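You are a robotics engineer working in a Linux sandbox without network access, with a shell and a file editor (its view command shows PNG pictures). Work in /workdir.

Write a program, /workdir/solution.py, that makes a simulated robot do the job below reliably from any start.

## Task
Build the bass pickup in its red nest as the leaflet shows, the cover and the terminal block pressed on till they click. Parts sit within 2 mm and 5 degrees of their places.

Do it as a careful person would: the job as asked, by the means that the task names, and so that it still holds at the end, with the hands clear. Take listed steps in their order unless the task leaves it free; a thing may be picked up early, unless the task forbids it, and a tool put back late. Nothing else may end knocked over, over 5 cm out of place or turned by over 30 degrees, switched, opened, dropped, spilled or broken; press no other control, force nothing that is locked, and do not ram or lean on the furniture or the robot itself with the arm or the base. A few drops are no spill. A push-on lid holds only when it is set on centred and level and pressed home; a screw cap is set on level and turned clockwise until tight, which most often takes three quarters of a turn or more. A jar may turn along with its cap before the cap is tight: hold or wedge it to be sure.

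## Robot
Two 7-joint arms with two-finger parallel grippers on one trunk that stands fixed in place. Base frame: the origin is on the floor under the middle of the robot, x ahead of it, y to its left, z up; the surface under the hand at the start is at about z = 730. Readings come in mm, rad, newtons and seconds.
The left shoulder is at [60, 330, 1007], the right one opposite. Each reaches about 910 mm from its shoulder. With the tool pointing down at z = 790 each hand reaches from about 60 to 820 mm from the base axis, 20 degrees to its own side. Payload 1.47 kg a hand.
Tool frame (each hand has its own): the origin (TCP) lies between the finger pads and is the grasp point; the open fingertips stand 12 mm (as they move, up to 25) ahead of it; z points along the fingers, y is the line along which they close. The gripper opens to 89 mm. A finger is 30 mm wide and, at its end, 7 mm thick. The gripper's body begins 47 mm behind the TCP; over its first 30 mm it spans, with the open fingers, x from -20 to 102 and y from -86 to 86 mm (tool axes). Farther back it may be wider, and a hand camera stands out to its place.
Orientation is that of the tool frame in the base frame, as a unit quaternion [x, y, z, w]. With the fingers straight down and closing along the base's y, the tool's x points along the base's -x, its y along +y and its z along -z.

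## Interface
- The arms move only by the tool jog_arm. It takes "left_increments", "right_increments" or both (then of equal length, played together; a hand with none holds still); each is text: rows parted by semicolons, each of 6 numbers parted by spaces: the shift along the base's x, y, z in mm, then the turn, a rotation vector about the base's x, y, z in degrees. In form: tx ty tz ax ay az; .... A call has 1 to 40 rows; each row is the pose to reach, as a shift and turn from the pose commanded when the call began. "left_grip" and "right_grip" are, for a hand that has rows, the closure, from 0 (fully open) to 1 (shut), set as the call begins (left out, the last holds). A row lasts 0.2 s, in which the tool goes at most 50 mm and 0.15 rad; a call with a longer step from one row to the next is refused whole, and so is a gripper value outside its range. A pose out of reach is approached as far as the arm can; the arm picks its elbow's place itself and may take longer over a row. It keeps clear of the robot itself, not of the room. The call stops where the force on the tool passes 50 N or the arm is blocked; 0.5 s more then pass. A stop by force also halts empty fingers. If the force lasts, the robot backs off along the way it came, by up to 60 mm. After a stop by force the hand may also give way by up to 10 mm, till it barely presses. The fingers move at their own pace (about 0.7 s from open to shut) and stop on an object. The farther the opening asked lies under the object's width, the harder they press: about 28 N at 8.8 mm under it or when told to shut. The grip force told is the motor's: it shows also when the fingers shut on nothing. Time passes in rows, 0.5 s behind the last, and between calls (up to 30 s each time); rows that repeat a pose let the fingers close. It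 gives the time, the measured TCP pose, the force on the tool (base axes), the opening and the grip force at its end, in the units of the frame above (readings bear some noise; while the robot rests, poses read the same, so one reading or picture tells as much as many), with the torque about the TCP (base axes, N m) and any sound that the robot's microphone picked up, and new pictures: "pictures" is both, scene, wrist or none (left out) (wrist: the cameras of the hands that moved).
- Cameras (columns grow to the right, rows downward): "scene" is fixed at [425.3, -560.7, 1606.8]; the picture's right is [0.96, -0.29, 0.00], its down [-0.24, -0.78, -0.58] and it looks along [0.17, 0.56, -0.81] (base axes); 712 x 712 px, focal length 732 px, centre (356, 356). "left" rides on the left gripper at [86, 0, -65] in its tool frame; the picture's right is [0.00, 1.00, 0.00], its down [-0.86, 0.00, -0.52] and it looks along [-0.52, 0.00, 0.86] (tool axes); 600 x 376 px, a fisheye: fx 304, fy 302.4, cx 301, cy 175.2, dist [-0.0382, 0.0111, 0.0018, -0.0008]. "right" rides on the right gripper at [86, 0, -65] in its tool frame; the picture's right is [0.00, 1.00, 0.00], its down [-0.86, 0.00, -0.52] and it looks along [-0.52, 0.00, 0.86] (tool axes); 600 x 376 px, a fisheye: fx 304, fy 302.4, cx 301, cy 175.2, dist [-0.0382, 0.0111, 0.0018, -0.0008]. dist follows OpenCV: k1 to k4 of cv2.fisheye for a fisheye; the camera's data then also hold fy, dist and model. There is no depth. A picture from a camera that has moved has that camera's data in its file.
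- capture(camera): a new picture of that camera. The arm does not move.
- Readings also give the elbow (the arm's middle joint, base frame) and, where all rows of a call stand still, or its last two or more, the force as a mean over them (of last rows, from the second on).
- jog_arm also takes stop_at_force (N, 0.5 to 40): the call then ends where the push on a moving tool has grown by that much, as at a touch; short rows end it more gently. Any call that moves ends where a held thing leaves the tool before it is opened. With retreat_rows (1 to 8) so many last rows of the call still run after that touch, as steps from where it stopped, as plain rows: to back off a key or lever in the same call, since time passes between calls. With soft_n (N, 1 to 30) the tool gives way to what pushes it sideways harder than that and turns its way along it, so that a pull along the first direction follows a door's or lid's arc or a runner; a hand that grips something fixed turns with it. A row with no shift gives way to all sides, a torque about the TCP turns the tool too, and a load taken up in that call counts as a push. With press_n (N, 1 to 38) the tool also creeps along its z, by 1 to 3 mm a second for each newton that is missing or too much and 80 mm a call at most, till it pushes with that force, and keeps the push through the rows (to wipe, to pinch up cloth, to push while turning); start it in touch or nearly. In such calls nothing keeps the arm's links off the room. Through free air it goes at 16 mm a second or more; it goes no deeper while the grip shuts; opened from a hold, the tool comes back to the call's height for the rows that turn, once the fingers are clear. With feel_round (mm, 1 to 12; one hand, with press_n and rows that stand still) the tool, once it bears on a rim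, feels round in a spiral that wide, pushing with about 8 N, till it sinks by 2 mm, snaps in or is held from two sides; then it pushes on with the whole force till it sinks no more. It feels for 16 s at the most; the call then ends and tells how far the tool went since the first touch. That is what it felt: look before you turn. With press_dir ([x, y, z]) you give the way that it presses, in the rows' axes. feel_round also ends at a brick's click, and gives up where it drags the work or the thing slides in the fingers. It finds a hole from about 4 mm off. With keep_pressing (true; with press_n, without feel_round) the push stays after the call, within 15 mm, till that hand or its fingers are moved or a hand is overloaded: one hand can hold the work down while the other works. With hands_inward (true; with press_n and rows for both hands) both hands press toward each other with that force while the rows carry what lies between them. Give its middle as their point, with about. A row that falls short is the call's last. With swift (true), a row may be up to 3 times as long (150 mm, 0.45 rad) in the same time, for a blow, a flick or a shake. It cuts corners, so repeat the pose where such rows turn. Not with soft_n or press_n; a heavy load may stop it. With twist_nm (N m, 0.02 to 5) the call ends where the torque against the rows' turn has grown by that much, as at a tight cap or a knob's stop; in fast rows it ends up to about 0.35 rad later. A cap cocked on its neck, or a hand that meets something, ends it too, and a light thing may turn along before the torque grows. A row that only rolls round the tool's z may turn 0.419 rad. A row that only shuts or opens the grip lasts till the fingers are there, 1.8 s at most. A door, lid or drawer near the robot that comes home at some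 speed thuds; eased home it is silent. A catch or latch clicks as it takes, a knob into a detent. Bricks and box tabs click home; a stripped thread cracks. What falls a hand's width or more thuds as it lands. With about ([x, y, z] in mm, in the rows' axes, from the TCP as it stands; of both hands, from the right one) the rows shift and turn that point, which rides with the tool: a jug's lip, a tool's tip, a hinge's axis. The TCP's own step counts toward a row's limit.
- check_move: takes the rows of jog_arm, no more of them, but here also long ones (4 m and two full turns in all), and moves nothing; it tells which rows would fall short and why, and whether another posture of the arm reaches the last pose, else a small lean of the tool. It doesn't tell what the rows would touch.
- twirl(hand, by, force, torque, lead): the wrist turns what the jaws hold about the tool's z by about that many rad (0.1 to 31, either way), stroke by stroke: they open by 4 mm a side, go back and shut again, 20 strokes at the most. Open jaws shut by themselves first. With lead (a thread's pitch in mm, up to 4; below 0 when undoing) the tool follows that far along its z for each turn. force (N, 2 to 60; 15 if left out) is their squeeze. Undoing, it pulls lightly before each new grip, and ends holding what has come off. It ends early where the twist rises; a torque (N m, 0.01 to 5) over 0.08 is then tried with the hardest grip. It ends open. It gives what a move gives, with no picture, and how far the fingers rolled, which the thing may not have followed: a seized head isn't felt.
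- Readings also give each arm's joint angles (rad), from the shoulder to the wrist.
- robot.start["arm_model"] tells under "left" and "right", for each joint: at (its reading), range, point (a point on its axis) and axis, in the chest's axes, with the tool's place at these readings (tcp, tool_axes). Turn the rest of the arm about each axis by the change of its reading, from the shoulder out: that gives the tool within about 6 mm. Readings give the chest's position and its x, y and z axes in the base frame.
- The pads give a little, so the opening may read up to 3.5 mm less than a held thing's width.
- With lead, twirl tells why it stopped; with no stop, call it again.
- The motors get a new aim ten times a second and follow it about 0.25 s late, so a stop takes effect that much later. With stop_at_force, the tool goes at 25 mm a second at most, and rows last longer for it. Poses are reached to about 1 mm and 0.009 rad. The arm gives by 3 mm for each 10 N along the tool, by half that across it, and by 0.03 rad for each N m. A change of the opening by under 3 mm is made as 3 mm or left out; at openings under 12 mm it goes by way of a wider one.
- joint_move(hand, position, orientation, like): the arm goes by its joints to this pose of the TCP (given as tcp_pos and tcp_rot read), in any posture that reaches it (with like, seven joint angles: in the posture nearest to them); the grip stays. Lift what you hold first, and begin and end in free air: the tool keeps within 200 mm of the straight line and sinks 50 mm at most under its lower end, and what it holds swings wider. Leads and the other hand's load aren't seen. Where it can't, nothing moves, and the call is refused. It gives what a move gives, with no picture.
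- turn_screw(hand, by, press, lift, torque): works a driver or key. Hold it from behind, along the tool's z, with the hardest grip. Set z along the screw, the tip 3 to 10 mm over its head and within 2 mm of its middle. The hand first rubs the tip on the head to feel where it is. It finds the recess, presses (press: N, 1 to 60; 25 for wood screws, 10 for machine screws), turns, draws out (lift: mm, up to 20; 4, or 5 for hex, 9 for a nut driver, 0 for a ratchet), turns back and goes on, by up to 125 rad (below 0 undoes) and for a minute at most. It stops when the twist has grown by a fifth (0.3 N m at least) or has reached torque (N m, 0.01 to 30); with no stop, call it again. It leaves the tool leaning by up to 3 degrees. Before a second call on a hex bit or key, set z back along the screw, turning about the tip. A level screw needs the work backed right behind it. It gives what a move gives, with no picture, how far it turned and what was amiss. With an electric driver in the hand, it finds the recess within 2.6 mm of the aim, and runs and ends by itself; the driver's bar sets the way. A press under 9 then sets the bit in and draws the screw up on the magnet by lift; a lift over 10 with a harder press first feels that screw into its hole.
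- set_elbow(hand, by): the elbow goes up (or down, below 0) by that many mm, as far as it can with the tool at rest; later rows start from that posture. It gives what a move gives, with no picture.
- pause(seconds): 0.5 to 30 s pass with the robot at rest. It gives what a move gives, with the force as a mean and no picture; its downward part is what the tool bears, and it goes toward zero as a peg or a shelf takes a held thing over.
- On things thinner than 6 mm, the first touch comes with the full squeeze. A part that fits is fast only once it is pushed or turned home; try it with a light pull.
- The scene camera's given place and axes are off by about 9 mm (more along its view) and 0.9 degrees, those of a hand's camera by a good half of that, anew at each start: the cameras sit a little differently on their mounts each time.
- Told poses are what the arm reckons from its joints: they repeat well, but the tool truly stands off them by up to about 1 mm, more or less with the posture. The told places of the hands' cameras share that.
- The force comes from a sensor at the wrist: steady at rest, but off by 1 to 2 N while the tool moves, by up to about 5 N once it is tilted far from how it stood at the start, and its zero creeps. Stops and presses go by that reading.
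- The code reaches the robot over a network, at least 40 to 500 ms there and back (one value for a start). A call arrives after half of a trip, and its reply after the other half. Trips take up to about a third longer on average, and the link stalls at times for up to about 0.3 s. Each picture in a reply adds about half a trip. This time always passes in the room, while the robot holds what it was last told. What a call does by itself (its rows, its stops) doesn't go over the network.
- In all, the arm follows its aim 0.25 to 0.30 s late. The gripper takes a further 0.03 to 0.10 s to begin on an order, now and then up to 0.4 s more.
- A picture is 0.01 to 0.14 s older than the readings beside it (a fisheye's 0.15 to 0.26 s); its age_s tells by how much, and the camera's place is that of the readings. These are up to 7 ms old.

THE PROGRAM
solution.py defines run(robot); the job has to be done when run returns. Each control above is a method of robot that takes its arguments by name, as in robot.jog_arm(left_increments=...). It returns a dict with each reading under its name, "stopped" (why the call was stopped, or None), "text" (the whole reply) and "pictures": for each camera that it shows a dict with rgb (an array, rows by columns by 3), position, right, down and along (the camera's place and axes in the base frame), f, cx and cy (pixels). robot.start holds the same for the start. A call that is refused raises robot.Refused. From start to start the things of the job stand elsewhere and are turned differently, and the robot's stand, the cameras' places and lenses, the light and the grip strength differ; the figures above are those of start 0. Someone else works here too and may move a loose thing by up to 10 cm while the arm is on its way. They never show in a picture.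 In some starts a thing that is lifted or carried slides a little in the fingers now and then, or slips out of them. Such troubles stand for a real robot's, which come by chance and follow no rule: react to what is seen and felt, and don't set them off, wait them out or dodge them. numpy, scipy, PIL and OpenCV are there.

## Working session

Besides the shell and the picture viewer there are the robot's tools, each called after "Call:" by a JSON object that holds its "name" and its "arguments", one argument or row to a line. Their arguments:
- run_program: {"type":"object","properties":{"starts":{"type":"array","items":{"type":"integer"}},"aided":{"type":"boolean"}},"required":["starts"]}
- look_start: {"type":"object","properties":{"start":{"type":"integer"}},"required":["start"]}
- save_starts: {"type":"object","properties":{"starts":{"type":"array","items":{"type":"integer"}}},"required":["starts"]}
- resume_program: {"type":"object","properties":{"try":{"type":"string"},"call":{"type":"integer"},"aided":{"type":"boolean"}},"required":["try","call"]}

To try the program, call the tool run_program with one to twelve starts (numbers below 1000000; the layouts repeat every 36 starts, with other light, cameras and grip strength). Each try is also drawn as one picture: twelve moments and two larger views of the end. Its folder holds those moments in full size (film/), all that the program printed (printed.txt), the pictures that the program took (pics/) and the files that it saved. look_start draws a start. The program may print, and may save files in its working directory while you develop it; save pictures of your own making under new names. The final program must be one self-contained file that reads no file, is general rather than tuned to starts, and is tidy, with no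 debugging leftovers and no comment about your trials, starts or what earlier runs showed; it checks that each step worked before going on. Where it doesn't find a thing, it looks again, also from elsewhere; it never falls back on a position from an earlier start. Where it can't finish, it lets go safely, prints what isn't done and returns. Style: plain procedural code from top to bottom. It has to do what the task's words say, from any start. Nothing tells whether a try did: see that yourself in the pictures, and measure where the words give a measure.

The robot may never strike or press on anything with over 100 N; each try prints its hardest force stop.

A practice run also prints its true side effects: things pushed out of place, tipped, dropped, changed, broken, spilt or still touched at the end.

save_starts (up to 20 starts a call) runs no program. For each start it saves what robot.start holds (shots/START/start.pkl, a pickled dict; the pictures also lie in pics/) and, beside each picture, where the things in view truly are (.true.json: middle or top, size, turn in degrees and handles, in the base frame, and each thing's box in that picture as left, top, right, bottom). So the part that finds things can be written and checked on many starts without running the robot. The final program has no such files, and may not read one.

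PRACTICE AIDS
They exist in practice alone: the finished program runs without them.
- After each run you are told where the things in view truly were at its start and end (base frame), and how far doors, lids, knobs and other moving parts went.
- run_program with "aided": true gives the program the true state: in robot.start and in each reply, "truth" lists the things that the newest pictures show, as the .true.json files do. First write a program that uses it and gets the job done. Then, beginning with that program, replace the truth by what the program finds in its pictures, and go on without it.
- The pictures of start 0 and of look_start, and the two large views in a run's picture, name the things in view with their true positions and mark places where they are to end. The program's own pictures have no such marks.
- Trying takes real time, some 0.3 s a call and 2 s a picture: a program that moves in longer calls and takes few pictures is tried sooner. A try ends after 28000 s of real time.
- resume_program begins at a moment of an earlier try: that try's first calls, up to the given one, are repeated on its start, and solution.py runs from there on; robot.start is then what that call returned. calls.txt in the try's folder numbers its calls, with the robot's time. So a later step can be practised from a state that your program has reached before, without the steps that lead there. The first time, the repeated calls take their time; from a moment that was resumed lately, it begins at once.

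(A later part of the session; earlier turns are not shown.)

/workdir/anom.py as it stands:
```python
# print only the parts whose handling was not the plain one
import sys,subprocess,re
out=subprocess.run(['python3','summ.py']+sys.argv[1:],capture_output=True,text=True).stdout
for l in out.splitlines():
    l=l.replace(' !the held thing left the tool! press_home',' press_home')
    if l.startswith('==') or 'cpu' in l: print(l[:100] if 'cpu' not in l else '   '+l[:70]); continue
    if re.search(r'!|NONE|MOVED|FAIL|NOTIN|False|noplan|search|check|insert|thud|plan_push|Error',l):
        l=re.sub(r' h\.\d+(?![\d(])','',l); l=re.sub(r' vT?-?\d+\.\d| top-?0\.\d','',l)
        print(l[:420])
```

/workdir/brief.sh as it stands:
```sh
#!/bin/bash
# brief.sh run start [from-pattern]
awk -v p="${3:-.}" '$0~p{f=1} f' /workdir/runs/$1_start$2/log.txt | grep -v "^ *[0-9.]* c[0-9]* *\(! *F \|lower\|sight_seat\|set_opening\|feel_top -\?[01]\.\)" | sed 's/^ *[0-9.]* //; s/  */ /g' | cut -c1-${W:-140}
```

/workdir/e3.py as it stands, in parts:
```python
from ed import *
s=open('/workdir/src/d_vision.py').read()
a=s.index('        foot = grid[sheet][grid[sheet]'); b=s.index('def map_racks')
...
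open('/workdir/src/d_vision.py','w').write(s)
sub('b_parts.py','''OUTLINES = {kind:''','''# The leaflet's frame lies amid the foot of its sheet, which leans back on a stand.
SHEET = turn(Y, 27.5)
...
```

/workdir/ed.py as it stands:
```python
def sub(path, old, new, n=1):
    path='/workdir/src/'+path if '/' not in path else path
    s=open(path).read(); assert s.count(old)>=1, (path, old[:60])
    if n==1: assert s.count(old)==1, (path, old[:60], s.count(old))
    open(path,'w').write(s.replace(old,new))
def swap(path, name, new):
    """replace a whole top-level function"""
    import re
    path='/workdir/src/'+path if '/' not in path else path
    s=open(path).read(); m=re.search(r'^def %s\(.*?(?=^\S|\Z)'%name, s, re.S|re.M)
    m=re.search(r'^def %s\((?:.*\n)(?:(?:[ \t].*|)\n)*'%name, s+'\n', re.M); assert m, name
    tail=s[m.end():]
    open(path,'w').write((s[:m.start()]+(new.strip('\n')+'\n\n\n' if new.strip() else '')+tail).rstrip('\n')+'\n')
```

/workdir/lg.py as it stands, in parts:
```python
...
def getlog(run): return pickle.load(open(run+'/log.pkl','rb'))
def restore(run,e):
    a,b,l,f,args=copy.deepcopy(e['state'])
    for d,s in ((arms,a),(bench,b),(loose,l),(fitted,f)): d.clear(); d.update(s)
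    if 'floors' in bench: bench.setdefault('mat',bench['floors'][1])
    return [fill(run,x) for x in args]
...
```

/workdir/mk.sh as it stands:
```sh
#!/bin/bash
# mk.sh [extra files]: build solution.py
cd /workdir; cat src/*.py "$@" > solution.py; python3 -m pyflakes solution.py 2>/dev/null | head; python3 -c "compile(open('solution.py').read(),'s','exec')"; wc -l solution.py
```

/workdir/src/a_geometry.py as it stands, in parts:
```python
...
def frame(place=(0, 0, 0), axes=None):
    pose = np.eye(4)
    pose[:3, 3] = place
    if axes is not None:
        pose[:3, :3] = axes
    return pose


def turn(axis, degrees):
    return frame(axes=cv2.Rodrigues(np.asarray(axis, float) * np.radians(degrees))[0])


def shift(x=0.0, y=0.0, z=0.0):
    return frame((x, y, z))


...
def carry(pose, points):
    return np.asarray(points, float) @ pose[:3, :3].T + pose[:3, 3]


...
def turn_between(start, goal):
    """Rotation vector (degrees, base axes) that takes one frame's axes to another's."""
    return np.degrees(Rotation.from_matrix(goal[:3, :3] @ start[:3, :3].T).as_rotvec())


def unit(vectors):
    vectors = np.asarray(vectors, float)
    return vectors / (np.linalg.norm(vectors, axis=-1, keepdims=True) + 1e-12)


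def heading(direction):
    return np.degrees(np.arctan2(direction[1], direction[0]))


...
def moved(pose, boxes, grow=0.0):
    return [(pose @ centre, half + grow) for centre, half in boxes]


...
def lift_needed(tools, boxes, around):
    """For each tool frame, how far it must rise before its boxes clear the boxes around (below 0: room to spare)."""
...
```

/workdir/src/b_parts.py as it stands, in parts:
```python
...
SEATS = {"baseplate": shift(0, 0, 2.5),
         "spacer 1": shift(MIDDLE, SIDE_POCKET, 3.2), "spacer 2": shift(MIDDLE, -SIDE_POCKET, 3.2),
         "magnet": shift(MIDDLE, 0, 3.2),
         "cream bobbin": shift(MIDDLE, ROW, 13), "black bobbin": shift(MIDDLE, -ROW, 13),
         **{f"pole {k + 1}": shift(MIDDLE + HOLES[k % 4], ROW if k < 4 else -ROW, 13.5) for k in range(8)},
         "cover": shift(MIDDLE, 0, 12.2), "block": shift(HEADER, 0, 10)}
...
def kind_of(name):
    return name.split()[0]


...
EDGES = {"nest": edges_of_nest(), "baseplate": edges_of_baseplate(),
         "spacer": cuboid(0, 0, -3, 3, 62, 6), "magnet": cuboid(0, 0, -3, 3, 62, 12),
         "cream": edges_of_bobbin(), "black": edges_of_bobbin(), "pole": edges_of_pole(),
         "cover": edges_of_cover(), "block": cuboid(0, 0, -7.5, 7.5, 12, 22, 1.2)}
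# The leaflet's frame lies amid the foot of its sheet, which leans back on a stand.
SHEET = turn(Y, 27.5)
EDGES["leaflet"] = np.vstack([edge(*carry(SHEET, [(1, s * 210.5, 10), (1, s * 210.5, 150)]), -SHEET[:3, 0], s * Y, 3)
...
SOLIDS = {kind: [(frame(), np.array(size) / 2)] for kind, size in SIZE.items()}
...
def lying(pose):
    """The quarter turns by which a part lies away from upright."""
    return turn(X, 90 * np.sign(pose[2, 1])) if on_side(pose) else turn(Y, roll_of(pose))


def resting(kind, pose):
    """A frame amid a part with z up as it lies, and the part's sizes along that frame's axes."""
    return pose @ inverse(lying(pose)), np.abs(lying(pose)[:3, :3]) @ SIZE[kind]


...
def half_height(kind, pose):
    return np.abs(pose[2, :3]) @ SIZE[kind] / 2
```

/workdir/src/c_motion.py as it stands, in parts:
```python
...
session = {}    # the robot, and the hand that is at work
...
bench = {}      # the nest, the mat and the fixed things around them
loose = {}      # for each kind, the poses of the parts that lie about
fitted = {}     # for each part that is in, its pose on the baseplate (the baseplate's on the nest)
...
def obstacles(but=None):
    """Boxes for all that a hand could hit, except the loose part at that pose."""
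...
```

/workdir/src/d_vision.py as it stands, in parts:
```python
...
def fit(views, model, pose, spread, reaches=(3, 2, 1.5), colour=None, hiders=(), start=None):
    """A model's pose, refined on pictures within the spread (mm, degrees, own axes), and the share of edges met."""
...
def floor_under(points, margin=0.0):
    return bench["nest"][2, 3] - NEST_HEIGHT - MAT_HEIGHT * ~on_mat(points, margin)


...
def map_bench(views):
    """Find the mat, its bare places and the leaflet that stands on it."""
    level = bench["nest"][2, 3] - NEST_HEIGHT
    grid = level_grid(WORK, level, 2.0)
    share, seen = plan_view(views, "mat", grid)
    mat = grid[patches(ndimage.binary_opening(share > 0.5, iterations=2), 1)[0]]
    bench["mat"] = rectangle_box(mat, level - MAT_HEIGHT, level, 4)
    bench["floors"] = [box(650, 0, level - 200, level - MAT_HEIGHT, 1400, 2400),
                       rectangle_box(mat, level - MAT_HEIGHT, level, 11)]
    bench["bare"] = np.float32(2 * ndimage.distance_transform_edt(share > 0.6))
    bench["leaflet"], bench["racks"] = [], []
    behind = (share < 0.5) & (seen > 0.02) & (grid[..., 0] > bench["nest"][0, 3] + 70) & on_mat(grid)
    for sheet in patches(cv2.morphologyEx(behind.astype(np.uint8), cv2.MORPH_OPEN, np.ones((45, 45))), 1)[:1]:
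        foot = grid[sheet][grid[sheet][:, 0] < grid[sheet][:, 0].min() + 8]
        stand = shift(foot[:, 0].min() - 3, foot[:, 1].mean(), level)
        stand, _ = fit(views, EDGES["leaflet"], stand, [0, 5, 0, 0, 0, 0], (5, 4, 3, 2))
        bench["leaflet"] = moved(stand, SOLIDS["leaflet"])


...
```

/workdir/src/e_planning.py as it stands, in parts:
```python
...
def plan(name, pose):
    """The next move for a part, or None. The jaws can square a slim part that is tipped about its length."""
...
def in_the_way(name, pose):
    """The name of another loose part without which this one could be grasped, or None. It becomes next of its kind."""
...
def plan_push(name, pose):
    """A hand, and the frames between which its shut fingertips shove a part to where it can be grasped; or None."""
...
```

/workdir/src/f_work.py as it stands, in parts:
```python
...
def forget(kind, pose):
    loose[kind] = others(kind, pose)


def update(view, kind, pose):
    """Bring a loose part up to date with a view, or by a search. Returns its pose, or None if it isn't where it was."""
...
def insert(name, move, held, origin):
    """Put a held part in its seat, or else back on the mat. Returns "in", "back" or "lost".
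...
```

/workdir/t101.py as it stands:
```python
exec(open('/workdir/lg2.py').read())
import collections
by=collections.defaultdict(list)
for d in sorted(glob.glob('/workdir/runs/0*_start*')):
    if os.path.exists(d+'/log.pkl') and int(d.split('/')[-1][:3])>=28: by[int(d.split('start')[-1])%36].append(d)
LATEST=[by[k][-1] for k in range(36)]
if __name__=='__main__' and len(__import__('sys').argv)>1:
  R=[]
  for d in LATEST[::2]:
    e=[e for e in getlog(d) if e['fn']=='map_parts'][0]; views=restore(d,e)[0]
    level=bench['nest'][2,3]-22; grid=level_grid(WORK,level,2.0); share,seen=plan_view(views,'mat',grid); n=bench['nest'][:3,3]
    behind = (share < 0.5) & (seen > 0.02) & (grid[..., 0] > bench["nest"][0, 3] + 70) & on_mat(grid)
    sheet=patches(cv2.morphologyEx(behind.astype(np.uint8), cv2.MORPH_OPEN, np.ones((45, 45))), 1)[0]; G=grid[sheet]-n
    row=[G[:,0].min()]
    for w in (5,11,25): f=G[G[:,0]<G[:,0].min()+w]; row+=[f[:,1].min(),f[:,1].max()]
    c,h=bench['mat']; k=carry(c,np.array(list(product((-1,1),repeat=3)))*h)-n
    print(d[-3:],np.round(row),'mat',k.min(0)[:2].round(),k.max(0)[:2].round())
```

```bash
cd /workdir && cat > e4.py <<'EOF'
from ed import *
sub('d_vision.py','''[:, 0].min() + 8]
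        stand = shift(foot[:, 0].min() - 3, foot[:, 1].mean(), level)''','''[:, 0].min() + 15]
        stand = shift(foot[:, 0].min() - 3, (foot[:, 1].min() + foot[:, 1].max()) / 2, level)''')
EOF
python3 e4.py; ./mk.sh dbg.py; (python3 t102.py 0 > o0.txt 2>&1 &) ; python3 t102.py 1 > o1.txt 2>&1; sleep 15; cat o0.txt o1.txt | sort -n
```

```text
2127 solution.py
0 10s [254.5   4.9] []
1 11s [254.3   1.3] []
2 11s [254.4   2.5] ['pole 8 c17 t-26 off-26 sk0']
3 10s [254.3   1.3] []
4 14s [254.1   3.1] ['NOPLAN block [[716.0, -424.0, 745.0]]']
5 11s [254.2   2.8] ['cream bobbin c23 t40 off-18 sk-15']
6 12s [254.3   2.2] []
7 12s [254.4   0.2] ['pole 8 c17 t-26 off-26 sk0']
8 12s [254.3   2. ] ['pole 8 c16 t-26 off-26 sk0']
9 11s [254.3   2.3] ['cream bobbin c26 t40 off-10 sk-45']
10 11s [254.6   4.2] []
11 10s [255.8   3.6] []
12 11s [253.1   3.6] ['cream bobbin c15 t20 off6 sk30']
13 11s [256.1   1.5] ['cream bobbin c21 t33 off6 sk30']
14 10s [254.3   1.2] []
15 10s [256.2   1. ] []
16 10s [256.    3.5] ['cream bobbin c20 t33 off7 sk30']
17 10s [256.3  -0.3] ['cream bobbin c28 t46 off-19 sk-30']
18 11s [254.2   3.7] ['cream bobbin c14 t26 off6 sk15', 'black bobbin c19 t26 off6 sk45', 'pole 8 c17 t-26 off-26 sk0']
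19 10s [253.9   2.9] []
20 10s [254.2   2.7] []
21 11s [254.3   4.5] []
22 10s [254.5   1. ] []
23 11s [254.1   0.8] []
24 10s [255.9   1.3] []
25 11s [255.    3.4] []
26 10s [254.6   0.3] ['cream bobbin c14 t26 off-6 sk-15']
27 10s [254.4   2. ] []
28 13s [254.2   3.9] ['cream bobbin c17 t33 off7 sk15', 'pole 8 c16 t-26 off-26 sk0']
29 11s [254.7   4.1] []
30 12s [254.2   0.4] []
31 12s [254.3   3.4] ['cream bobbin c19 t33 off-6 sk-30']
32 13s [254.6   3. ] ['cream bobbin c28 t33 off-47 sk0', 'pole 8 c17 t-26 off-26 sk0']
33 12s [254.1   2.5] []
34 10s [254.3   2. ] ['cream bobbin c17 t26 off-19 sk-15']
35 11s [254.5   1.2] ['cream bobbin c41 t56 off-54 sk0']
```

```bash
cd /workdir && cat > t106.py <<'EOF'
import sys; sys.argv=sys.argv[:1]
exec(open('/workdir/t101.py').read())
R=[]
for d in LATEST:
    e=[e for e in getlog(d) if e['fn']=='map_parts'][0]; views=restore(d,e)[0]
    n=bench['nest'][:3,3]; level=n[2]-22; row=[]
    for y0 in (0,4):
        P=shift(n[0]+154.5,n[1]+y0,level)
        for sp in ([0,5,0,0,0,0],[4,5,0,0,0,0],[4,5,0,0,2,0]):
            Q,s=fit(views,EDGES['leaflet'],P,sp,(5,4,3,2)); row+=[Q[1,3]-n[1]]
        row+=[Q[0,3]-n[0],turn_between(P,Q)[1]]
    R.append(row)
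R=np.array(R); print(R.mean(0),R.std(0),R.min(0),R.max(0),sep='\n')
EOF
python3 t106.py
```

```text
[  1.2    1.64   1.83 155.07   1.73   2.65   2.14   2.24 154.92   1.7 ]
[1.22 0.96 0.95 2.31 0.59 1.28 0.92 0.75 1.78 0.54]
[ -1.4   -1.39  -1.38 150.94   0.    -0.47   0.1    0.89 151.62  -0.14]
[  3.68   3.45   3.44 162.04   4.28   4.92   4.12   3.97 159.15   3.46]
```

```bash
cd /workdir && cat > e5.py <<'EOF'
from ed import *
sub('d_vision.py','''        stand, _ = fit(views, EDGES["leaflet"], stand, [0, 5, 0, 0, 0, 0], (5, 4, 3, 2))
''','''        stand[1, 3] = fit(views, EDGES["leaflet"], stand, [4, 5, 0, 0, 2, 0], (5, 4, 3, 2))[0][1, 3]
''')
sub('b_parts.py','turn(Y, 27.5)','turn(Y, 29)')
EOF
python3 e5.py; ./mk.sh dbg.py; python3 t102.py 0 35 32 9 17 31 5; cat > t107.py <<'EOF'
# mover Monte-Carlo: shift a part up to 100 mm and see whether a plan exists
import sys; part=int(sys.argv[1]); kinds=sys.argv[2].split(','); N=int(sys.argv[3]); sys.argv=sys.argv[:1]
exec(open('/workdir/t101.py').read())
rng=np.random.default_rng(part); tot=collections.Counter(); bad=collections.defaultdict(list)
for L,d in enumerate(LATEST):
    if L%2!=part: continue
    e=[e for e in getlog(d) if e['fn']=='map_parts'][0]; views=restore(d,e)[0]; session.update(failed=[],hand='left',askew=[],clicks=0)
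    map_bench(views); loose.update(copy.deepcopy(e['loose'])); bench['racks']=e['racks']
    for name in SEATS:
        k=kind_of(name); P=loose[k].pop(0); n=0
        while k in kinds and n<N and name not in ['pole %d'%i for i in range(2,8)]:
            a=rng.uniform(0,360); r=rng.uniform(40,100); Q=frame(carry(turn(Z,a),r*X))@frame(P[:3,3])@turn(Z,heading(resting(k,P)[0][:3,1])-90)@lying(P)
            Q[2,3]=floor_under(Q[:3,3])+half_height(k,Q)
            if lift_needed(Q[None],SOLIDS[k][:1],moved(frame(),obstacles()[2:],(4,4,0)))[0]>0: continue
            n+=1; tot[k]+=1; loose[k].insert(0,Q)
            if not plan(name,Q):
                other=in_the_way(name,Q); forget(k,Q); r=None if other else plan_push(name,Q); ok=False
                if r: way=(r[2]-r[1])[:3,3]; ok=bool(plan(name,frame(way-6*unit(way))@Q))
                bad[k].append('%d:(%d,%d,%d)%s'%(L,*Q[:2,3],heading(Q[:3,1])-90,'N' if other else 'P' if ok else '!!'))
            forget(k,Q)
        fitted[name]=SEATS[name]
for k in tot: print(k,tot[k],' '.join(bad[k]))
EOF
(python3 t107.py 0 baseplate,spacer,magnet,cream,black,pole,cover,block 4 > o0.txt 2>&1 &) ; time python3 t107.py 1 baseplate,spacer,magnet,cream,black,pole,cover,block 4 > o1.txt 2>&1; sleep 30; cat o0.txt o1.txt
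```

```text
2127 solution.py
5 11s [254.2   1.9] ['cream bobbin c23 t40 off-18 sk-15']
9 11s [254.3   2.3] ['cream bobbin c26 t40 off-10 sk-45']
17 11s [256.3   0.9] ['cream bobbin c28 t46 off-20 sk-30']
31 12s [254.3   3. ] ['cream bobbin c19 t33 off-6 sk-30']
32 12s [254.6   1.3] ['cream bobbin c23 t26 off-45 sk0', 'pole 8 c17 t-26 off-26 sk0']
35 11s [254.5   1.9] ['cream bobbin c41 t52 off-52 sk0']
baseplate 72 24:(452,95,-249)!!
spacer 144 
magnet 72 
cream 72 6:(783,58,79)P 10:(843,248,60)!! 24:(921,242,11)!! 28:(959,273,-243)!! 32:(911,322,-1)!! 32:(931,333,-1)!! 32:(963,342,-1)!! 34:(931,272,26)!!
black 72 10:(783,55,82)P 30:(789,92,88)!!
pole 144 
cover 72 26:(808,-382,-263)P 26:(815,-301,-263)P 26:(805,-299,-263)P 32:(571,85,-269)P
block 72 
baseplate 72 
spacer 144 
magnet 72 
cream 72 
black 72 7:(785,192,-262)P
pole 144 
cover 72 
block 72 3:(475,30,-197)!! 5:(575,-392,66)!!
real	2m31.707s
user	2m29.591s
sys	0m0.665s
```

Call:
{"name": "run_program", "arguments": {
  "starts": [323,320,319,297,359,356,341,333],
  "aided": true
}}

```text
start 323: the program ran to its end; ended at 523 s after 188 calls; force stops 0; side effects: none; picture: runs/032_start323/film.png
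truly, at the start (base frame, mm): pickup baseplate middle [526.0, 133.0, 758.0], turned -113.0 degrees; bar magnet middle [627.0, 65.0, 751.0], turned -90.0 degrees; maple spacer middle [617.0, 165.0, 751.0], turned -90.0 degrees; maple spacer middle [657.0, 165.0, 751.0], turned -90.0 degrees; black coil bobbin middle [718.0, 227.0, 746.0], turned 109.0 degrees; cream coil bobbin middle [864.0, 111.0, 746.0], turned 1.0 degrees; pole piece middle [666.0, -279.0, 751.0], turned 125.0 degrees; pole piece middle [724.0, -514.0, 751.0], turned -77.0 degrees; pole piece middle [650.0, -241.0, 751.0], turned 174.0 degrees; pole piece middle [497.0, -351.0, 751.0], turned 158.0 degrees; pole piece middle [605.0, -290.0, 751.0], turned -102.0 degrees; pole piece middle [602.0, -391.0, 751.0], turned -2.0 degrees; pole piece middle [749.0, -427.0, 751.0], turned -22.0 degrees; pole piece middle [645.0, -499.0, 751.0], turned -90.0 degrees; pickup cover middle [479.0, -252.0, 750.0], turned -38.0 degrees; terminal block middle [505.0, -441.0, 746.0], turned -96.0 degrees
truly, at the end (base frame, mm): pickup baseplate middle [653.0, -126.0, 772.0], turned -90.0 degrees; bar magnet middle [653.0, -116.0, 768.0], turned -90.0 degrees; maple spacer middle [633.0, -117.0, 768.0], turned -90.0 degrees; maple spacer middle [673.0, -116.0, 768.0], turned -90.0 degrees; black coil bobbin middle [718.0, 227.0, 746.0], turned 109.0 degrees; cream coil bobbin middle [864.0, 111.0, 746.0], turned 1.0 degrees; pole piece middle [666.0, -279.0, 751.0], turned 125.0 degrees; pole piece middle [724.0, -514.0, 751.0], turned -77.0 degrees; pole piece middle [650.0, -241.0, 751.0], turned 174.0 degrees; pole piece middle [497.0, -351.0, 751.0], turned 158.0 degrees; pole piece middle [605.0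, -290.0, 751.0], turned -102.0 degrees; pole piece middle [602.0, -391.0, 751.0], turned -2.0 degrees; pole piece middle [749.0, -427.0, 751.0], turned -22.0 degrees; pole piece middle [645.0, -499.0, 751.0], turned -90.0 degrees; pickup cover middle [479.0, -252.0, 750.0], turned -38.0 degrees; terminal block middle [505.0, -441.0, 746.0], turned -96.0 degrees
Not done: cream bobbin, black bobbin, pole 1, pole 2, pole 3, pole 4, pole 5, pole 6, pole 7, pole 8, cover, block

start 320: the program ran to its end; ended at 661 s after 299 calls; force stops 0; side effects: none; picture: runs/032_start320/film.png
truly, at the start (base frame, mm): pickup baseplate middle [498.0, 276.0, 754.0], turned -172.0 degrees; bar magnet middle [627.0, 265.0, 751.0], turned -90.0 degrees; maple spacer middle [617.0, 365.0, 751.0], turned -90.0 degrees; maple spacer middle [657.0, 365.0, 751.0], turned -90.0 degrees; black coil bobbin middle [617.0, 447.0, 746.0], turned -15.0 degrees; cream coil bobbin middle [869.0, 316.0, 746.0], turned 179.0 degrees; pole piece middle [762.0, 58.0, 751.0], turned 73.0 degrees; pole piece middle [489.0, -122.0, 751.0], turned 65.0 degrees; pole piece middle [736.0, 62.0, 751.0], turned -72.0 degrees; pole piece middle [723.0, -227.0, 751.0], turned 177.0 degrees; pole piece middle [463.0, -175.0, 741.0], turned -104.0 degrees; pole piece middle [465.0, 110.0, 735.0], turned -86.0 degrees; pole piece middle [607.0, -184.0, 751.0], turned -123.0 degrees; pole piece middle [612.0, -213.0, 751.0], turned 90.0 degrees; pickup cover middle [522.0, 53.0, 750.0], turned 90.0 degrees; terminal block middle [590.0, -301.0, 746.0], turned 173.0 degrees
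truly, at the end (base frame, mm): pickup baseplate middle [652.0, 73.0, 772.0], turned -90.0 degrees; black coil bobbin middle [641.0, 83.0, 778.0], turned -90.0 degrees; cream coil bobbin middle [664.0, 83.0, 778.0], turned 90.0 degrees; pole piece middle [641.0, 112.0, 778.0], turned 120.0 degrees; pole piece middle [641.0, 93.0, 778.0], turned -31.0 degrees; pole piece middle [664.0, 112.0, 778.0], turned 119.0 degrees; pole piece middle [664.0, 55.0, 778.0], turned -156.0 degrees; pole piece middle [641.0, 74.0, 778.0], turned -118.0 degrees; pole piece middle [641.0, 55.0, 779.0], turned -149.0 degrees; pole piece middle [664.0, 74.0, 778.0], turned -13.0 degrees; pole piece middle [664.0, 93.0, 778.0], turned 0.0 degrees; pickup cover middle [652.0, 83.0, 777.0], turned 91.0 degrees; terminal block middle [652.0, 19.0, 775.0], turned -89.0 degrees
The pickup is built.

start 319: the program ran to its end; ended at 850 s after 347 calls; force stops 0; side effects: none; picture: runs/032_start319/film.png
truly, at the start (base frame, mm): pickup baseplate middle [460.0, 103.0, 748.0], turned -117.0 degrees; bar magnet middle [627.0, 115.0, 751.0], turned -90.0 degrees; maple spacer middle [617.0, 215.0, 751.0], turned -90.0 degrees; maple spacer middle [657.0, 215.0, 751.0], turned -90.0 degrees; black coil bobbin middle [731.0, 283.0, 746.0], turned -28.0 degrees; cream coil bobbin middle [862.0, 205.0, 746.0], turned -150.0 degrees; pole piece middle [571.0, -53.0, 751.0], turned 131.0 degrees; pole piece middle [755.0, 25.0, 751.0], turned 161.0 degrees; pole piece middle [467.0, -48.0, 741.0], turned -157.0 degrees; pole piece middle [599.0, -325.0, 751.0], turned -170.0 degrees; pole piece middle [566.0, -286.0, 751.0], turned 28.0 degrees; pole piece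 middle [579.0, -77.0, 751.0], turned -15.0 degrees; pole piece middle [558.0, -388.0, 751.0], turned -125.0 degrees; pole piece middle [723.0, -438.0, 751.0], turned 78.0 degrees; pickup cover middle [452.0, -134.0, 746.0], turned 134.0 degrees; terminal block middle [764.0, -53.0, 746.0], turned 10.0 degrees
truly, at the end (base frame, mm): pickup baseplate middle [653.0, -77.0, 772.0], turned -90.0 degrees; pole piece middle [642.0, -38.0, 778.0], turned -86.0 degrees; pole piece middle [641.0, -58.0, 778.0], turned -127.0 degrees; pole piece middle [642.0, -96.0, 779.0], turned -136.0 degrees; pole piece middle [665.0, -96.0, 778.0], turned 13.0 degrees; pole piece middle [664.0, -39.0, 778.0], turned -34.0 degrees; pole piece middle [665.0, -76.0, 778.0], turned -16.0 degrees; pole piece middle [665.0, -58.0, 778.0], turned -33.0 degrees; pole piece middle [642.0, -76.0, 778.0], turned -97.0 degrees; pickup cover middle [653.0, -67.0, 777.0], turned 90.0 degrees; terminal block middle [652.0, -131.0, 775.0], turned -90.0 degrees
The pickup is built.

start 297: the program ran to its end; ended at 2595 s after 692 calls; force stops 0; side effects: none; picture: runs/032_start297/film.png
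truly, at the start (base frame, mm): pickup baseplate middle [504.0, 167.0, 748.0], turned 13.0 degrees; bar magnet middle [677.0, 115.0, 751.0], turned -90.0 degrees; maple spacer middle [667.0, 215.0, 751.0], turned -90.0 degrees; maple spacer middle [707.0, 215.0, 751.0], turned -90.0 degrees; black coil bobbin middle [752.0, 86.0, 746.0], turned -175.0 degrees; cream coil bobbin middle [894.0, 194.0, 746.0], turned 37.0 degrees; pole piece middle [531.0, -28.0, 751.0], turned 168.0 degrees; pole piece middle [589.0, -5.0, 751.0], turned -47.0 degrees; pole piece middle [624.0, -109.0, 751.0], turned -24.0 degrees; pole piece middle [600.0, -213.0, 751.0], turned -128.0 degrees; pole piece middle [668.0, -193.0, 751.0], turned -53.0 degrees; pole piece middle [708.0, -187.0, 751.0], turned 50.0 degrees; pole piece middle [547.0, -130.0, 751.0], turned -158.0 degrees; pole piece middle [507.0, -219.0, 741.0], turned 5.0 degrees; pickup cover middle [719.0, -474.0, 750.0], turned 154.0 degrees; terminal block middle [604.0, -75.0, 746.0], turned -36.0 degrees
truly, at the end (base frame, mm): pickup baseplate middle [703.0, -76.0, 772.0], turned -90.0 degrees; maple spacer middle [683.0, -66.0, 768.0], turned 90.0 degrees; black coil bobbin middle [692.0, -66.0, 778.0], turned 90.0 degrees; cream coil bobbin middle [715.0, -66.0, 778.0], turned 90.0 degrees; pole piece middle [692.0, -95.0, 778.0], turned -61.0 degrees; pole piece middle [692.0, -38.0, 778.0], turned 43.0 degrees; pole piece middle [715.0, -57.0, 778.0], turned 46.0 degrees; pole piece middle [715.0, -38.0, 778.0], turned 148.0 degrees; pole piece middle [715.0, -95.0, 778.0], turned -44.0 degrees; pole piece middle [715.0, -76.0, 778.0], turned 44.0 degrees; pole piece middle [692.0, -57.0, 778.0],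 turned 102.0 degrees; pole piece middle [692.0, -76.0, 778.0], turned 9.0 degrees; terminal block middle [703.0, -130.0, 775.0], turned -91.0 degrees
The pickup is built.

start 359: the program ran to its end; ended at 555 s after 187 calls; force stops 0; side effects: none; picture: runs/032_start359/film.png
truly, at the start (base frame, mm): pickup baseplate middle [526.0, 133.0, 758.0], turned -113.0 degrees; bar magnet middle [627.0, 65.0, 751.0], turned -90.0 degrees; maple spacer middle [617.0, 165.0, 751.0], turned -90.0 degrees; maple spacer middle [657.0, 165.0, 751.0], turned -90.0 degrees; black coil bobbin middle [718.0, 227.0, 746.0], turned 109.0 degrees; cream coil bobbin middle [864.0, 111.0, 746.0], turned 1.0 degrees; pole piece middle [666.0, -279.0, 751.0], turned 125.0 degrees; pole piece middle [724.0, -514.0, 751.0], turned -77.0 degrees; pole piece middle [650.0, -241.0, 751.0], turned 174.0 degrees; pole piece middle [497.0, -351.0, 751.0], turned 158.0 degrees; pole piece middle [605.0, -290.0, 751.0], turned -102.0 degrees; pole piece middle [602.0, -391.0, 751.0], turned -2.0 degrees; pole piece middle [749.0, -427.0, 751.0], turned -22.0 degrees; pole piece middle [645.0, -499.0, 751.0], turned -90.0 degrees; pickup cover middle [479.0, -252.0, 750.0], turned -38.0 degrees; terminal block middle [505.0, -441.0, 746.0], turned -96.0 degrees
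truly, at the end (base frame, mm): pickup baseplate middle [652.0, -127.0, 772.0], turned -90.0 degrees; bar magnet middle [652.0, -117.0, 768.0], turned -90.0 degrees; maple spacer middle [673.0, -117.0, 768.0], turned -90.0 degrees; maple spacer middle [633.0, -117.0, 768.0], turned -90.0 degrees; black coil bobbin middle [718.0, 227.0, 746.0], turned 109.0 degrees; cream coil bobbin middle [864.0, 111.0, 746.0], turned 1.0 degrees; pole piece middle [666.0, -279.0, 751.0], turned 125.0 degrees; pole piece middle [724.0, -514.0, 751.0], turned -77.0 degrees; pole piece middle [650.0, -241.0, 751.0], turned 174.0 degrees; pole piece middle [497.0, -351.0, 751.0], turned 158.0 degrees; pole piece middle [605.0, -290.0, 751.0], turned -102.0 degrees; pole piece middle [602.0, -391.0, 751.0], turned -2.0 degrees; pole piece middle [749.0, -427.0, 751.0], turned -22.0 degrees; pole piece middle [645.0, -499.0, 751.0], turned -90.0 degrees; pickup cover middle [479.0, -252.0, 750.0], turned -38.0 degrees; terminal block middle [505.0, -441.0, 746.0], turned -96.0 degrees
Not done: cream bobbin, black bobbin, pole 1, pole 2, pole 3, pole 4, pole 5, pole 6, pole 7, pole 8, cover, block

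start 356: the program ran to its end; ended at 747 s after 312 calls; force stops 0; side effects: none; picture: runs/032_start356/film.png
truly, at the start (base frame, mm): pickup baseplate middle [498.0, 276.0, 754.0], turned -172.0 degrees; bar magnet middle [627.0, 265.0, 751.0], turned -90.0 degrees; maple spacer middle [617.0, 365.0, 751.0], turned -90.0 degrees; maple spacer middle [657.0, 365.0, 751.0], turned -90.0 degrees; black coil bobbin middle [617.0, 447.0, 746.0], turned -15.0 degrees; cream coil bobbin middle [869.0, 316.0, 746.0], turned 179.0 degrees; pole piece middle [762.0, 58.0, 751.0], turned 73.0 degrees; pole piece middle [489.0, -122.0, 751.0], turned 65.0 degrees; pole piece middle [736.0, 62.0, 751.0], turned -72.0 degrees; pole piece middle [723.0, -227.0, 751.0], turned 177.0 degrees; pole piece middle [463.0, -175.0, 741.0], turned -104.0 degrees; pole piece middle [465.0, 110.0, 735.0], turned -86.0 degrees; pole piece middle [607.0, -184.0, 751.0], turned -123.0 degrees; pole piece middle [612.0, -213.0, 751.0], turned 90.0 degrees; pickup cover middle [522.0, 53.0, 750.0], turned 90.0 degrees; terminal block middle [590.0, -301.0, 746.0], turned 173.0 degrees
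truly, at the end (base frame, mm): pickup baseplate middle [653.0, 73.0, 772.0], turned -90.0 degrees; black coil bobbin middle [642.0, 83.0, 778.0], turned -90.0 degrees; cream coil bobbin middle [665.0, 84.0, 778.0], turned 90.0 degrees; pole piece middle [665.0, 55.0, 778.0], turned 170.0 degrees; pole piece middle [642.0, 93.0, 778.0], turned -65.0 degrees; pole piece middle [665.0, 112.0, 778.0], turned 136.0 degrees; pole piece middle [665.0, 74.0, 778.0], turned 162.0 degrees; pole piece middle [642.0, 55.0, 779.0], turned -88.0 degrees; pole piece middle [642.0, 74.0, 778.0], turned -149.0 degrees; pole piece middle [642.0, 112.0, 778.0], turned -124.0 degrees; pole piece middle [665.0, 93.0, 778.0], turned 2.0 degrees; pickup cover middle [653.0, 83.0, 777.0], turned 90.0 degrees; terminal block middle [653.0, 19.0, 775.0], turned -90.0 degrees
The pickup is built.

start 341: the program ran to its end; ended at 400 s after 134 calls; force stops 0; side effects: none; picture: runs/032_start341/film.png
truly, at the start (base frame, mm): pickup baseplate middle [493.0, -12.0, 746.0], turned -113.0 degrees; bar magnet middle [677.0, 265.0, 751.0], turned -90.0 degrees; maple spacer middle [667.0, 365.0, 751.0], turned -90.0 degrees; maple spacer middle [707.0, 365.0, 751.0], turned -90.0 degrees; black coil bobbin middle [800.0, 203.0, 746.0], turned -113.0 degrees; cream coil bobbin middle [909.0, 336.0, 746.0], turned -154.0 degrees; pole piece middle [623.0, -63.0, 751.0], turned 116.0 degrees; pole piece middle [652.0, -177.0, 751.0], turned -161.0 degrees; pole piece middle [716.0, -286.0, 751.0], turned -28.0 degrees; pole piece middle [724.0, -207.0, 751.0], turned -52.0 degrees; pole piece middle [617.0, -18.0, 751.0], turned -4.0 degrees; pole piece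 middle [753.0, -259.0, 751.0], turned -96.0 degrees; pole piece middle [608.0, 59.0, 751.0], turned 129.0 degrees; pole piece middle [584.0, -257.0, 751.0], turned 66.0 degrees; pickup cover middle [579.0, 145.0, 750.0], turned -130.0 degrees; terminal block middle [788.0, 34.0, 746.0], turned -111.0 degrees
truly, at the end (base frame, mm): pickup baseplate middle [703.0, 73.0, 772.0], turned -90.0 degrees; bar magnet middle [703.0, 83.0, 768.0], turned -90.0 degrees; maple spacer middle [683.0, 83.0, 768.0], turned -90.0 degrees; maple spacer middle [723.0, 83.0, 768.0], turned 90.0 degrees; black coil bobbin middle [800.0, 203.0, 746.0], turned -113.0 degrees; cream coil bobbin middle [977.0, 380.0, 746.0], turned -170.0 degrees; pole piece middle [623.0, -63.0, 751.0], turned 116.0 degrees; pole piece middle [652.0, -177.0, 751.0], turned -161.0 degrees; pole piece middle [716.0, -286.0, 751.0], turned -28.0 degrees; pole piece middle [724.0, -207.0, 751.0], turned -52.0 degrees; pole piece middle [617.0, -18.0, 751.0], turned -4.0 degrees; pole piece middle [753.0, -259.0, 751.0], turned -96.0 degrees; pole piece middle [584.0, -257.0, 751.0], turned 66.0 degrees; pickup cover middle [579.0, 145.0, 750.0], turned -130.0 degrees; terminal block middle [788.0, 34.0, 746.0], turned -111.0 degrees
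Not done: cream bobbin, black bobbin, pole 1, pole 2, pole 3, pole 4, pole 5, pole 6, pole 7, pole 8, cover, block

start 333: the program ran to its end; ended at 679 s after 299 calls; force stops 0; side effects: none; picture: runs/032_start333/film.png
truly, at the start (base frame, mm): pickup baseplate middle [504.0, 167.0, 748.0], turned 13.0 degrees; bar magnet middle [677.0, 115.0, 751.0], turned -90.0 degrees; maple spacer middle [667.0, 215.0, 751.0], turned -90.0 degrees; maple spacer middle [707.0, 215.0, 751.0], turned -90.0 degrees; black coil bobbin middle [752.0, 86.0, 746.0], turned -175.0 degrees; cream coil bobbin middle [894.0, 194.0, 746.0], turned 37.0 degrees; pole piece middle [531.0, -28.0, 751.0], turned 168.0 degrees; pole piece middle [589.0, -5.0, 751.0], turned -47.0 degrees; pole piece middle [624.0, -109.0, 751.0], turned -24.0 degrees; pole piece middle [600.0, -213.0, 751.0], turned -128.0 degrees; pole piece middle [668.0, -193.0, 751.0], turned -53.0 degrees; pole piece middle [708.0, -187.0, 751.0], turned 50.0 degrees; pole piece middle [547.0, -130.0, 751.0], turned -158.0 degrees; pole piece middle [507.0, -219.0, 741.0], turned 5.0 degrees; pickup cover middle [719.0, -474.0, 750.0], turned 154.0 degrees; terminal block middle [604.0, -75.0, 746.0], turned -36.0 degrees
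truly, at the end (base frame, mm): pickup baseplate middle [702.0, -77.0, 772.0], turned -90.0 degrees; black coil bobbin middle [691.0, -67.0, 778.0], turned 90.0 degrees; cream coil bobbin middle [714.0, -67.0, 778.0], turned -90.0 degrees; pole piece middle [691.0, -96.0, 779.0], turned -165.0 degrees; pole piece middle [691.0, -39.0, 778.0], turned 165.0 degrees; pole piece middle [714.0, -39.0, 778.0], turned -121.0 degrees; pole piece middle [714.0, -76.0, 778.0], turned -150.0 degrees; pole piece middle [714.0, -58.0, 778.0], turned 16.0 degrees; pole piece middle [714.0, -95.0, 778.0], turned 68.0 degrees; pole piece middle [691.0, -58.0, 778.0], turned -1.0 degrees; pole piece middle [691.0, -77.0, 778.0], turned -15.0 degrees; pickup cover middle [702.0, -67.0, 777.0], turned -90.0 degrees; terminal block middle [702.0, -131.0, 775.0], turned -90.0 degrees
The pickup is built.
```

```bash
cd /workdir; python3 anom.py runs/032_*; ./brief.sh 032 323 "install magnet" | head -24;  ./brief.sh 032 341 "install magnet" | head -30
```

```text
== runs/032_start297
250 spacer 1 :  x w5.6 T(l t-0 c4.0 stage) set_down spacer True x w5.6 T(r t7 c2.6) !the held thing left the tool! insert spacer 1 lost search_near spacer True [601.86  30.5  7 x w5.6 T(r t7 c2.6) feel[-0.1,-0.8,-0.2]? in(-0.0,-1.2,-0.5/1.0) fit(0.5,-0.3,0.8;-0.2,1.0).52 fit(0.5,0.1,0.4;0.1,1.2).54
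2481 pole 8 :  xNONE search_near pole True [530.88 -45.08 748 xNONE search_near pole True [720.8  -82.76 774 noplan x noplan search_near pole True [ 699.1  -103.36   xNONE search_near pole True [677.93 -21.8  786 xNONE search_near pole True [710.62 -16.54 787 noplan xNONE search_near pole True [ 706.82 -104.16   noplan xNONE search_near pole True [723.1  -82.56 780 xNONE search_near pole True [707.43 -47.16 777 nopla
   2594.6 c691 cpu 223 elbow (595.0, 15) nest [702.78 -77.17 762.09]
== runs/032_start319
112 baseplate :  MAP xMOVED search_near baseplate True [ 407.92  169 x w54.0 T(r t-0 c0.3) in(0.1,-0.3,0.0/0.0) fit(-0.0,0.2,0.6;-0.0,0.8).57
252 spacer 2 :  x w5.6 T(l t-0 c1.3) feel[0.9,0.3,0.1] feel[-1.4,0.9,0.1] NOTIN(-0.5,0.9,1.7/1.0) feel[1.3,-0.2,-0.9] feel[-1.7,1.0,0.0] NOTIN(-0.5,0.1,1.5/1.0) set_down spacer True insert spacer 2 back x w5.6 T(l t-0 c1.3) feel[1.0,-0.4,-1.1] in(1.2,-0.6,0.5/1.0) fit(-0.2,0.2,-0.7;0.3,-0.0).66
693 pole 8 :  xNONE search_near pole False x w9.6 T(r t-0 c2.1) in(0.2,-0.2,3.2/3.7) fit(-0.0,0.1,-0.3;0.0,0.0).53
758 cover :  xMOVED x w51.6 T(r t-1 c0.1) h.68(4.0,-2.1,5.6) h.68(4.0,-2.1,5.6) h.66(4.1,-2.1,5.5) feel[-2.1,0.2,0.0]? in(-1.4,0.1,1.3/0.0) HEARD-snap press_home cover True
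   849.8 c346 cpu 56 elbow (595.0, 18) nest [652.6  -76.81 761.88]
== runs/032_start320
   661.1 c298 cpu 32 elbow (616.1, 133) nest [652.61  74.24 761.87]
== runs/032_start323
517 cream False :  x T(l t52 c38.7 stage FAIL) search_near cream True [863.88 111.44 74 x T(l t56 c43.5 stage FAIL) search_near cream True [863.73 111.18 74 x noplan search_near cream True [863.66 111.   74 x T(l t52 c45.1 stage FAIL) search_near cream True [863.98 111.18 74 x T(l t56 c50.8 stage FAIL) search_near cream True [863.85 111.14 74 x noplan search_near cream True [863.89 111.15 74 x T(l t52 c52.8 stage FAI
   522.1 c187 cpu 63 elbow (554.1, 3) nest [ 652.43 -126.94  761.63]
== runs/032_start333
   678.6 c298 cpu 32 elbow (595.0, 15) nest [702.86 -76.66 761.9 ]
== runs/032_start341
395 cream False :  noplan x w0.0 T(l t46 c30.1 stage FAIL) search_near cream False search_near cream False MAP xNONE search_near cream False search_near cream False MAP xNONE search_near cream False
   399.2 c133 cpu 38 elbow (625.0, 124) nest [702.39  73.41 761.74]
== runs/032_start356
608 pole 7 :  x w9.1 T(l t-0 c4.0 stage) set_down pole True xMOVED search_near pole True [530.22 -48.57 744 w9.1 T(l t-26 c16.8 stage) set_down pole True x w9.1 T(l t-0 c2.1) h.40(-1.8,0.1,-0.0) h.40(-1.8,0.1,-0.0) in(0.2,-0.3,2.5/3.7) fit(0.0,-0.1,-0.5;0.0,0.0).47
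   746.8 c311 cpu 60 elbow (618.2, 151) nest [652.16  72.97 762.21]
== runs/032_start359
548 cream False :  x T(l t52 c37.3 stage FAIL) search_near cream True [864.32 111.67 74 x T(l t56 c41.0 stage FAIL) search_near cream True [864.25 111.84 74 x noplan search_near cream True [864.44 111.85 74 x T(l t52 c44.5 stage FAIL) search_near cream True [864.22 111.65 74 x T(l t56 c48.1 stage FAIL) search_near cream True [864.51 111.98 74 x noplan search_near cream True [864.06 111.62 74 x T(l t52 c51.7 stage FAI
   554.2 c186 cpu 63 elbow (554.0, 3) nest [ 652.58 -126.78  761.93]
c85 install magnet True ==========
c87 examine cream #87 [863.98 111.39 746.13] d[0.85 0.32 0. ] lean 0
c91 take cream left tilt 52 cost 38.7 drop 0.0 open 26 seat False w 26.8 FAILED
c94 judge cream [863.88 111.44 746.13 0. 0. 0.63] 1.00
c94 search_near cream True [863.88 111.44 746.13 0. 0. 0.63]
c95 examine cream #95 [863.88 111.44 746.13] d[-0. -0. 0.] lean 0
c99 take cream left tilt 56 cost 43.5 drop 0.0 open 26 seat False w 26.8 FAILED
c102 judge cream [863.73 111.18 746.13 0. 0. 0.6 ] 0.95
c102 search_near cream True [863.73 111.18 746.13 0. 0. 0.6 ]
c103 examine cream #103 [863.85 111.41 746.13] d[0.12 0.23 0. ] lean 0
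c103 plan cream bobbin NONE at [870.85 111.51 746.13 0. 0. 0.84]
c103 plan cream bobbin NONE at [876.85 111.6 746.13 0. 0. 0.84]
c103 plan cream bobbin NONE at [880.85 111.66 746.13 0. 0. 0.84]
c103 plan cream bobbin NONE at [886.84 111.75 746.13 0. 0. 0.84]
c103 plan_push cream bobbin [863.85 111.41 746.13]: ('left', array([787., 110., 775.]), array([14., 0.]))
c111 judge cream [863.66 111. 746.13 0. 0. 0.66] 0.89
c111 search_near cream True [863.66 111. 746.13 0. 0. 0.66]
c112 examine cream #112 [863.91 111.36 746.13] d[0.25 0.36 0. ] lean 0
c116 take cream left tilt 52 cost 45.1 drop 0.0 open 26 seat False w 26.8 FAILED
c119 judge cream [863.98 111.18 746.13 0. 0. 0.77] 0.99
c119 search_near cream True [863.98 111.18 746.13 0. 0. 0.77]
c120 examine cream #120 [863.94 111.14 746.13] d[-0.04 -0.04 0. ] lean 0
c124 take cream left tilt 56 cost 50.8 drop 0.0 open 26 seat False w 26.4 FAILED
c127 judge cream [863.85 111.14 746.13 0. 0. 0.68] 1.02
c82 install magnet True ==========
c82 plan cream bobbin NONE at [910.2 334.55 746.24 0. 0. 26.17]
c83 examine cream #83 [909.2 336.58 746.24] d[-1. 2.03 0. ] lean 0
c89 take cream left tilt 46 cost 30.1 drop 0.0 open 56 seat False w 55.6 FAILED
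c92 judge cream [913.38 327.78 746.24 0. 0. 15.3 ] 0.00
c94 search_near cream False 
c97 search_near cream False 
c108 map_parts baseplate: block:[786 34 745]L cream:[938 370 746] cover:[579 144 749] magnet: spacer: black:[799 202 746] pole:[616 -19 751]
c110 examine cream #110 NONE
c113 search_near cream False 
c116 search_near cream False 
c127 map_parts baseplate: block:[786 34 746]L cream:[933 370 750] cover:[579 145 749] magnet: spacer: black:[800 203 746] pole:[616 -19 751]
c129 examine cream #129 NONE
c132 search_near cream False 
c132 install cream bobbin False ==========
c133 cpu 38 elbow (625.0, 124) nest [702.39 73.41 761.74]
```

```bash
cd /workdir && W=120 ./brief.sh 032 297 "install pole 7" | grep -v "plan pole 8 NONE" | head -70; grep -c plan_push runs/032_start297/log.txt;  grep -n "lower" runs/032_start323/log.txt | tail -12 | cut -c1-120
```

```text
c255 install pole 7 True ==========
c256 examine pole #256 NONE
c259 judge pole [530.88 -45.08 748.18 -50.3 79.44 50.3 ] 0.63
c259 search_near pole True [530.88 -45.08 748.18 -50.3 79.44 50.3 ]
c260 examine pole #260 NONE
c263 judge pole [660.26 -42.68 744.59 -69.24 69.31 69.24] 0.00
c265 judge pole [ 660.06 -101.47 744.59 -70.27 68.64 70.27] 0.00
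c268 judge pole [653.36 -73.95 751.09 0. 0. 0. ] 0.45
c270 judge pole [684.11 -82.25 801.47 0. 0. 0. ] 0.41
c273 judge pole [662.7 -0.6 744.59 -69.18 69.35 69.18] 0.00
c275 judge pole [720.8 -82.76 774.37 0. 0. 0. ] 0.54
c275 search_near pole True [720.8 -82.76 774.37 0. 0. 0. ]
c276 examine pole #276 [721.6 -81.7 774.37] d[0.8 1.06 0. ] lean 0
c276 in_the_way pole 8: None
c276 plan_push pole 8 [721.6 -81.7 774.37]: None
c279 judge pole [722.9 -71.57 776.64 0. 0. 0. ] 0.39
c281 judge pole [724.13 -88.58 781.95 0. 0. 0. ] 0.42
c284 judge pole [ 699.1 -103.36 804.98 0. 0. 0. ] 0.57
c284 search_near pole True [ 699.1 -103.36 804.98 0. 0. 0. ]
c285 examine pole #285 NONE
c288 judge pole [677.93 -21.8 786.44 -3.85 89.94 3.85] 0.55
c288 search_near pole True [677.93 -21.8 786.44 -3.85 89.94 3.85]
c289 examine pole #289 NONE
c292 judge pole [710.62 -16.54 787.08 0.12 90. -0.12] 0.55
c292 search_near pole True [710.62 -16.54 787.08 0.12 90. -0.12]
c293 examine pole #293 NONE
c297 judge pole [745.42 3.04 748.29 -72.38 67.23 72.38] 0.00
c300 judge pole [655.97 -66.57 767.47 -70.31 68.61 70.31] 0.00
c303 judge pole [ 706.82 -104.16 770.99 -68.58 69.73 68.58] 1.64
c303 search_near pole True [ 706.82 -104.16 770.99 -68.58 69.73 68.58]
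c304 examine pole #304 NONE
c307 judge pole [723.1 -82.56 780.1 0. 0. 0. ] 0.51
c307 search_near pole True [723.1 -82.56 780.1 0. 0. 0. ]
c308 examine pole #308 NONE
c311 judge pole [720.98 -84.84 772.3 0. 0. 0. ] 0.00
c313 judge pole [723.1 -66.16 778.2 0. 0. 0. ] 0.35
c316 judge pole [ 701.01 -127.33 776.77 -105.78 35.77 105.78] 0.42
c318 judge pole [ 701.02 -102.27 798.12 0. 0. 0. ] 0.49
c321 judge pole [707.43 -47.16 777.83 0. 0. 0. ] 0.56
c321 search_near pole True [707.43 -47.16 777.83 0. 0. 0. ]
c322 examine pole #322 NONE
c325 judge pole [721.19 -82.12 774.04 0. 0. 0. ] 0.45
c327 judge pole [ 714.64 -107.27 795.7 -68.28 69.92 68.28] 0.46
c330 judge pole [706.19 -95.24 788.62 -74.08 66.06 74.08] 0.49
c332 judge pole [ 676.17 -144.88 771.67 -1.53 89.99 1.53] 0.58
c332 search_near pole True [ 676.17 -144.88 771.67 -1.53 89.99 1.53]
c335 judge pole [699.83 -57.95 795.18 0. 0. 0. ] 0.51
c335 search_near pole True [699.83 -57.95 795.18 0. 0. 0. ]
c336 examine pole #336 [695.1 -57.56 795.18] d[-4.74 0.39 0. ] lean 0
c337 examine pole #337 [694.33 -54.29 795.18] d[-0.77 3.27 0. ] lean 0
c343 take pole right tilt -0 cost 2.3 drop 3.7 open 19 seat True w 18.8 FAILED
c346 judge pole [700.19 -46.36 799.31 0. 0. 0. ] 0.39
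c348 judge pole [706.96 -36.33 775.33 0. 0. 0. ] 0.53
c348 search_near pole True [706.96 -36.33 775.33 0. 0. 0. ]
c349 examine pole #349 NONE
c352 judge pole [ 743.6 -148.45 744.59 -69.82 68.93 69.82] 0.00
c354 judge pole [ 751.67 -126.47 773.9 -69.14 69.37 69.14] 0.16
c357 judge pole [ 666.63 -124.17 775.48 0. 0. 0. ] 0.63
c357 search_near pole True [ 666.63 -124.17 775.48 0. 0. 0. ]
c358 examine pole #358 NONE
c361 judge pole [ 725.95 -33.79 794.23 -100.81 41.8 100.81] 0.39
c363 judge pole [746.65 -74.22 752.59 -70.28 68.63 70.28] 0.00
c366 judge pole [ 679.05 -169.83 744.59 0.06 90. -0.06] 0.40
c368 judge pole [ 675.27 -148.02 776.22 -8. 89.74 8. ] 0.33
c371 judge pole [674.43 -23.13 785.22 -1.24 89.99 1.24] 0.52
c371 search_near pole True [674.43 -23.13 785.22 -1.24 89.99 1.24]
c372 examine pole #372 [680.88 -22.42 785.22] d[6.46 0.71 0. ] lean 90
c373 examine pole #373 [681.06 -21.05 785.22] d[0.18 1.37 0. ] lean 90
c379 take pole right tilt 7 cost 6.5 drop 0.0 open 19 seat False w 18.8 FAILED
c382 judge pole [718.97 -19.42 791.99 5.88 89.86 -5.88] 0.41
5
75: 252.0 c90 lower touch left [ 0.18  0.43 14.21] F [-1.5 -0.4  0.4]
80: 272.5 c98 lower touch left [-0.02 -0.16 13.02] F [-1.7  0.1  0.5]
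90: 295.2 c105 lower free left [ 0.49  0.16 -0.21] F [-0.9 -0.7  0.5]
94: 319.8 c115 lower touch left [ 0.47 -0.64 11.71] F [-1.2 -0.1  0.7]
99: 340.0 c123 lower touch left [ 0.81  0.85 11.82] F [-1.8 -0.3  0.6]
109: 363.8 c130 lower free left [-0.08 -0.04  0.29] F [-1.1 -0.9  0.8]
113: 387.5 c140 lower touch left [ 0.08 -0.2  10.81] F [-1.6 -0.5  0.7]
118: 410.0 c148 lower touch left [ 0.62 -0.19 11.22] F [-1.4 -0.1  0.5]
128: 434.5 c155 lower free left [ 0.25 -0.28 -0.01] F [-1.1 -0.5  0.2]
132: 459.8 c165 lower touch left [-0.39 -0.26  8.21] F [-1.7 -0.4  0.4]
137: 480.7 c173 lower touch left [-0.35  0.21  7.71] F [-1.8 -0.4  0.4]
147: 503.8 c180 lower free left [-0.3   0.49 -0.21] F [-0.8 -0.7  0.5]
```

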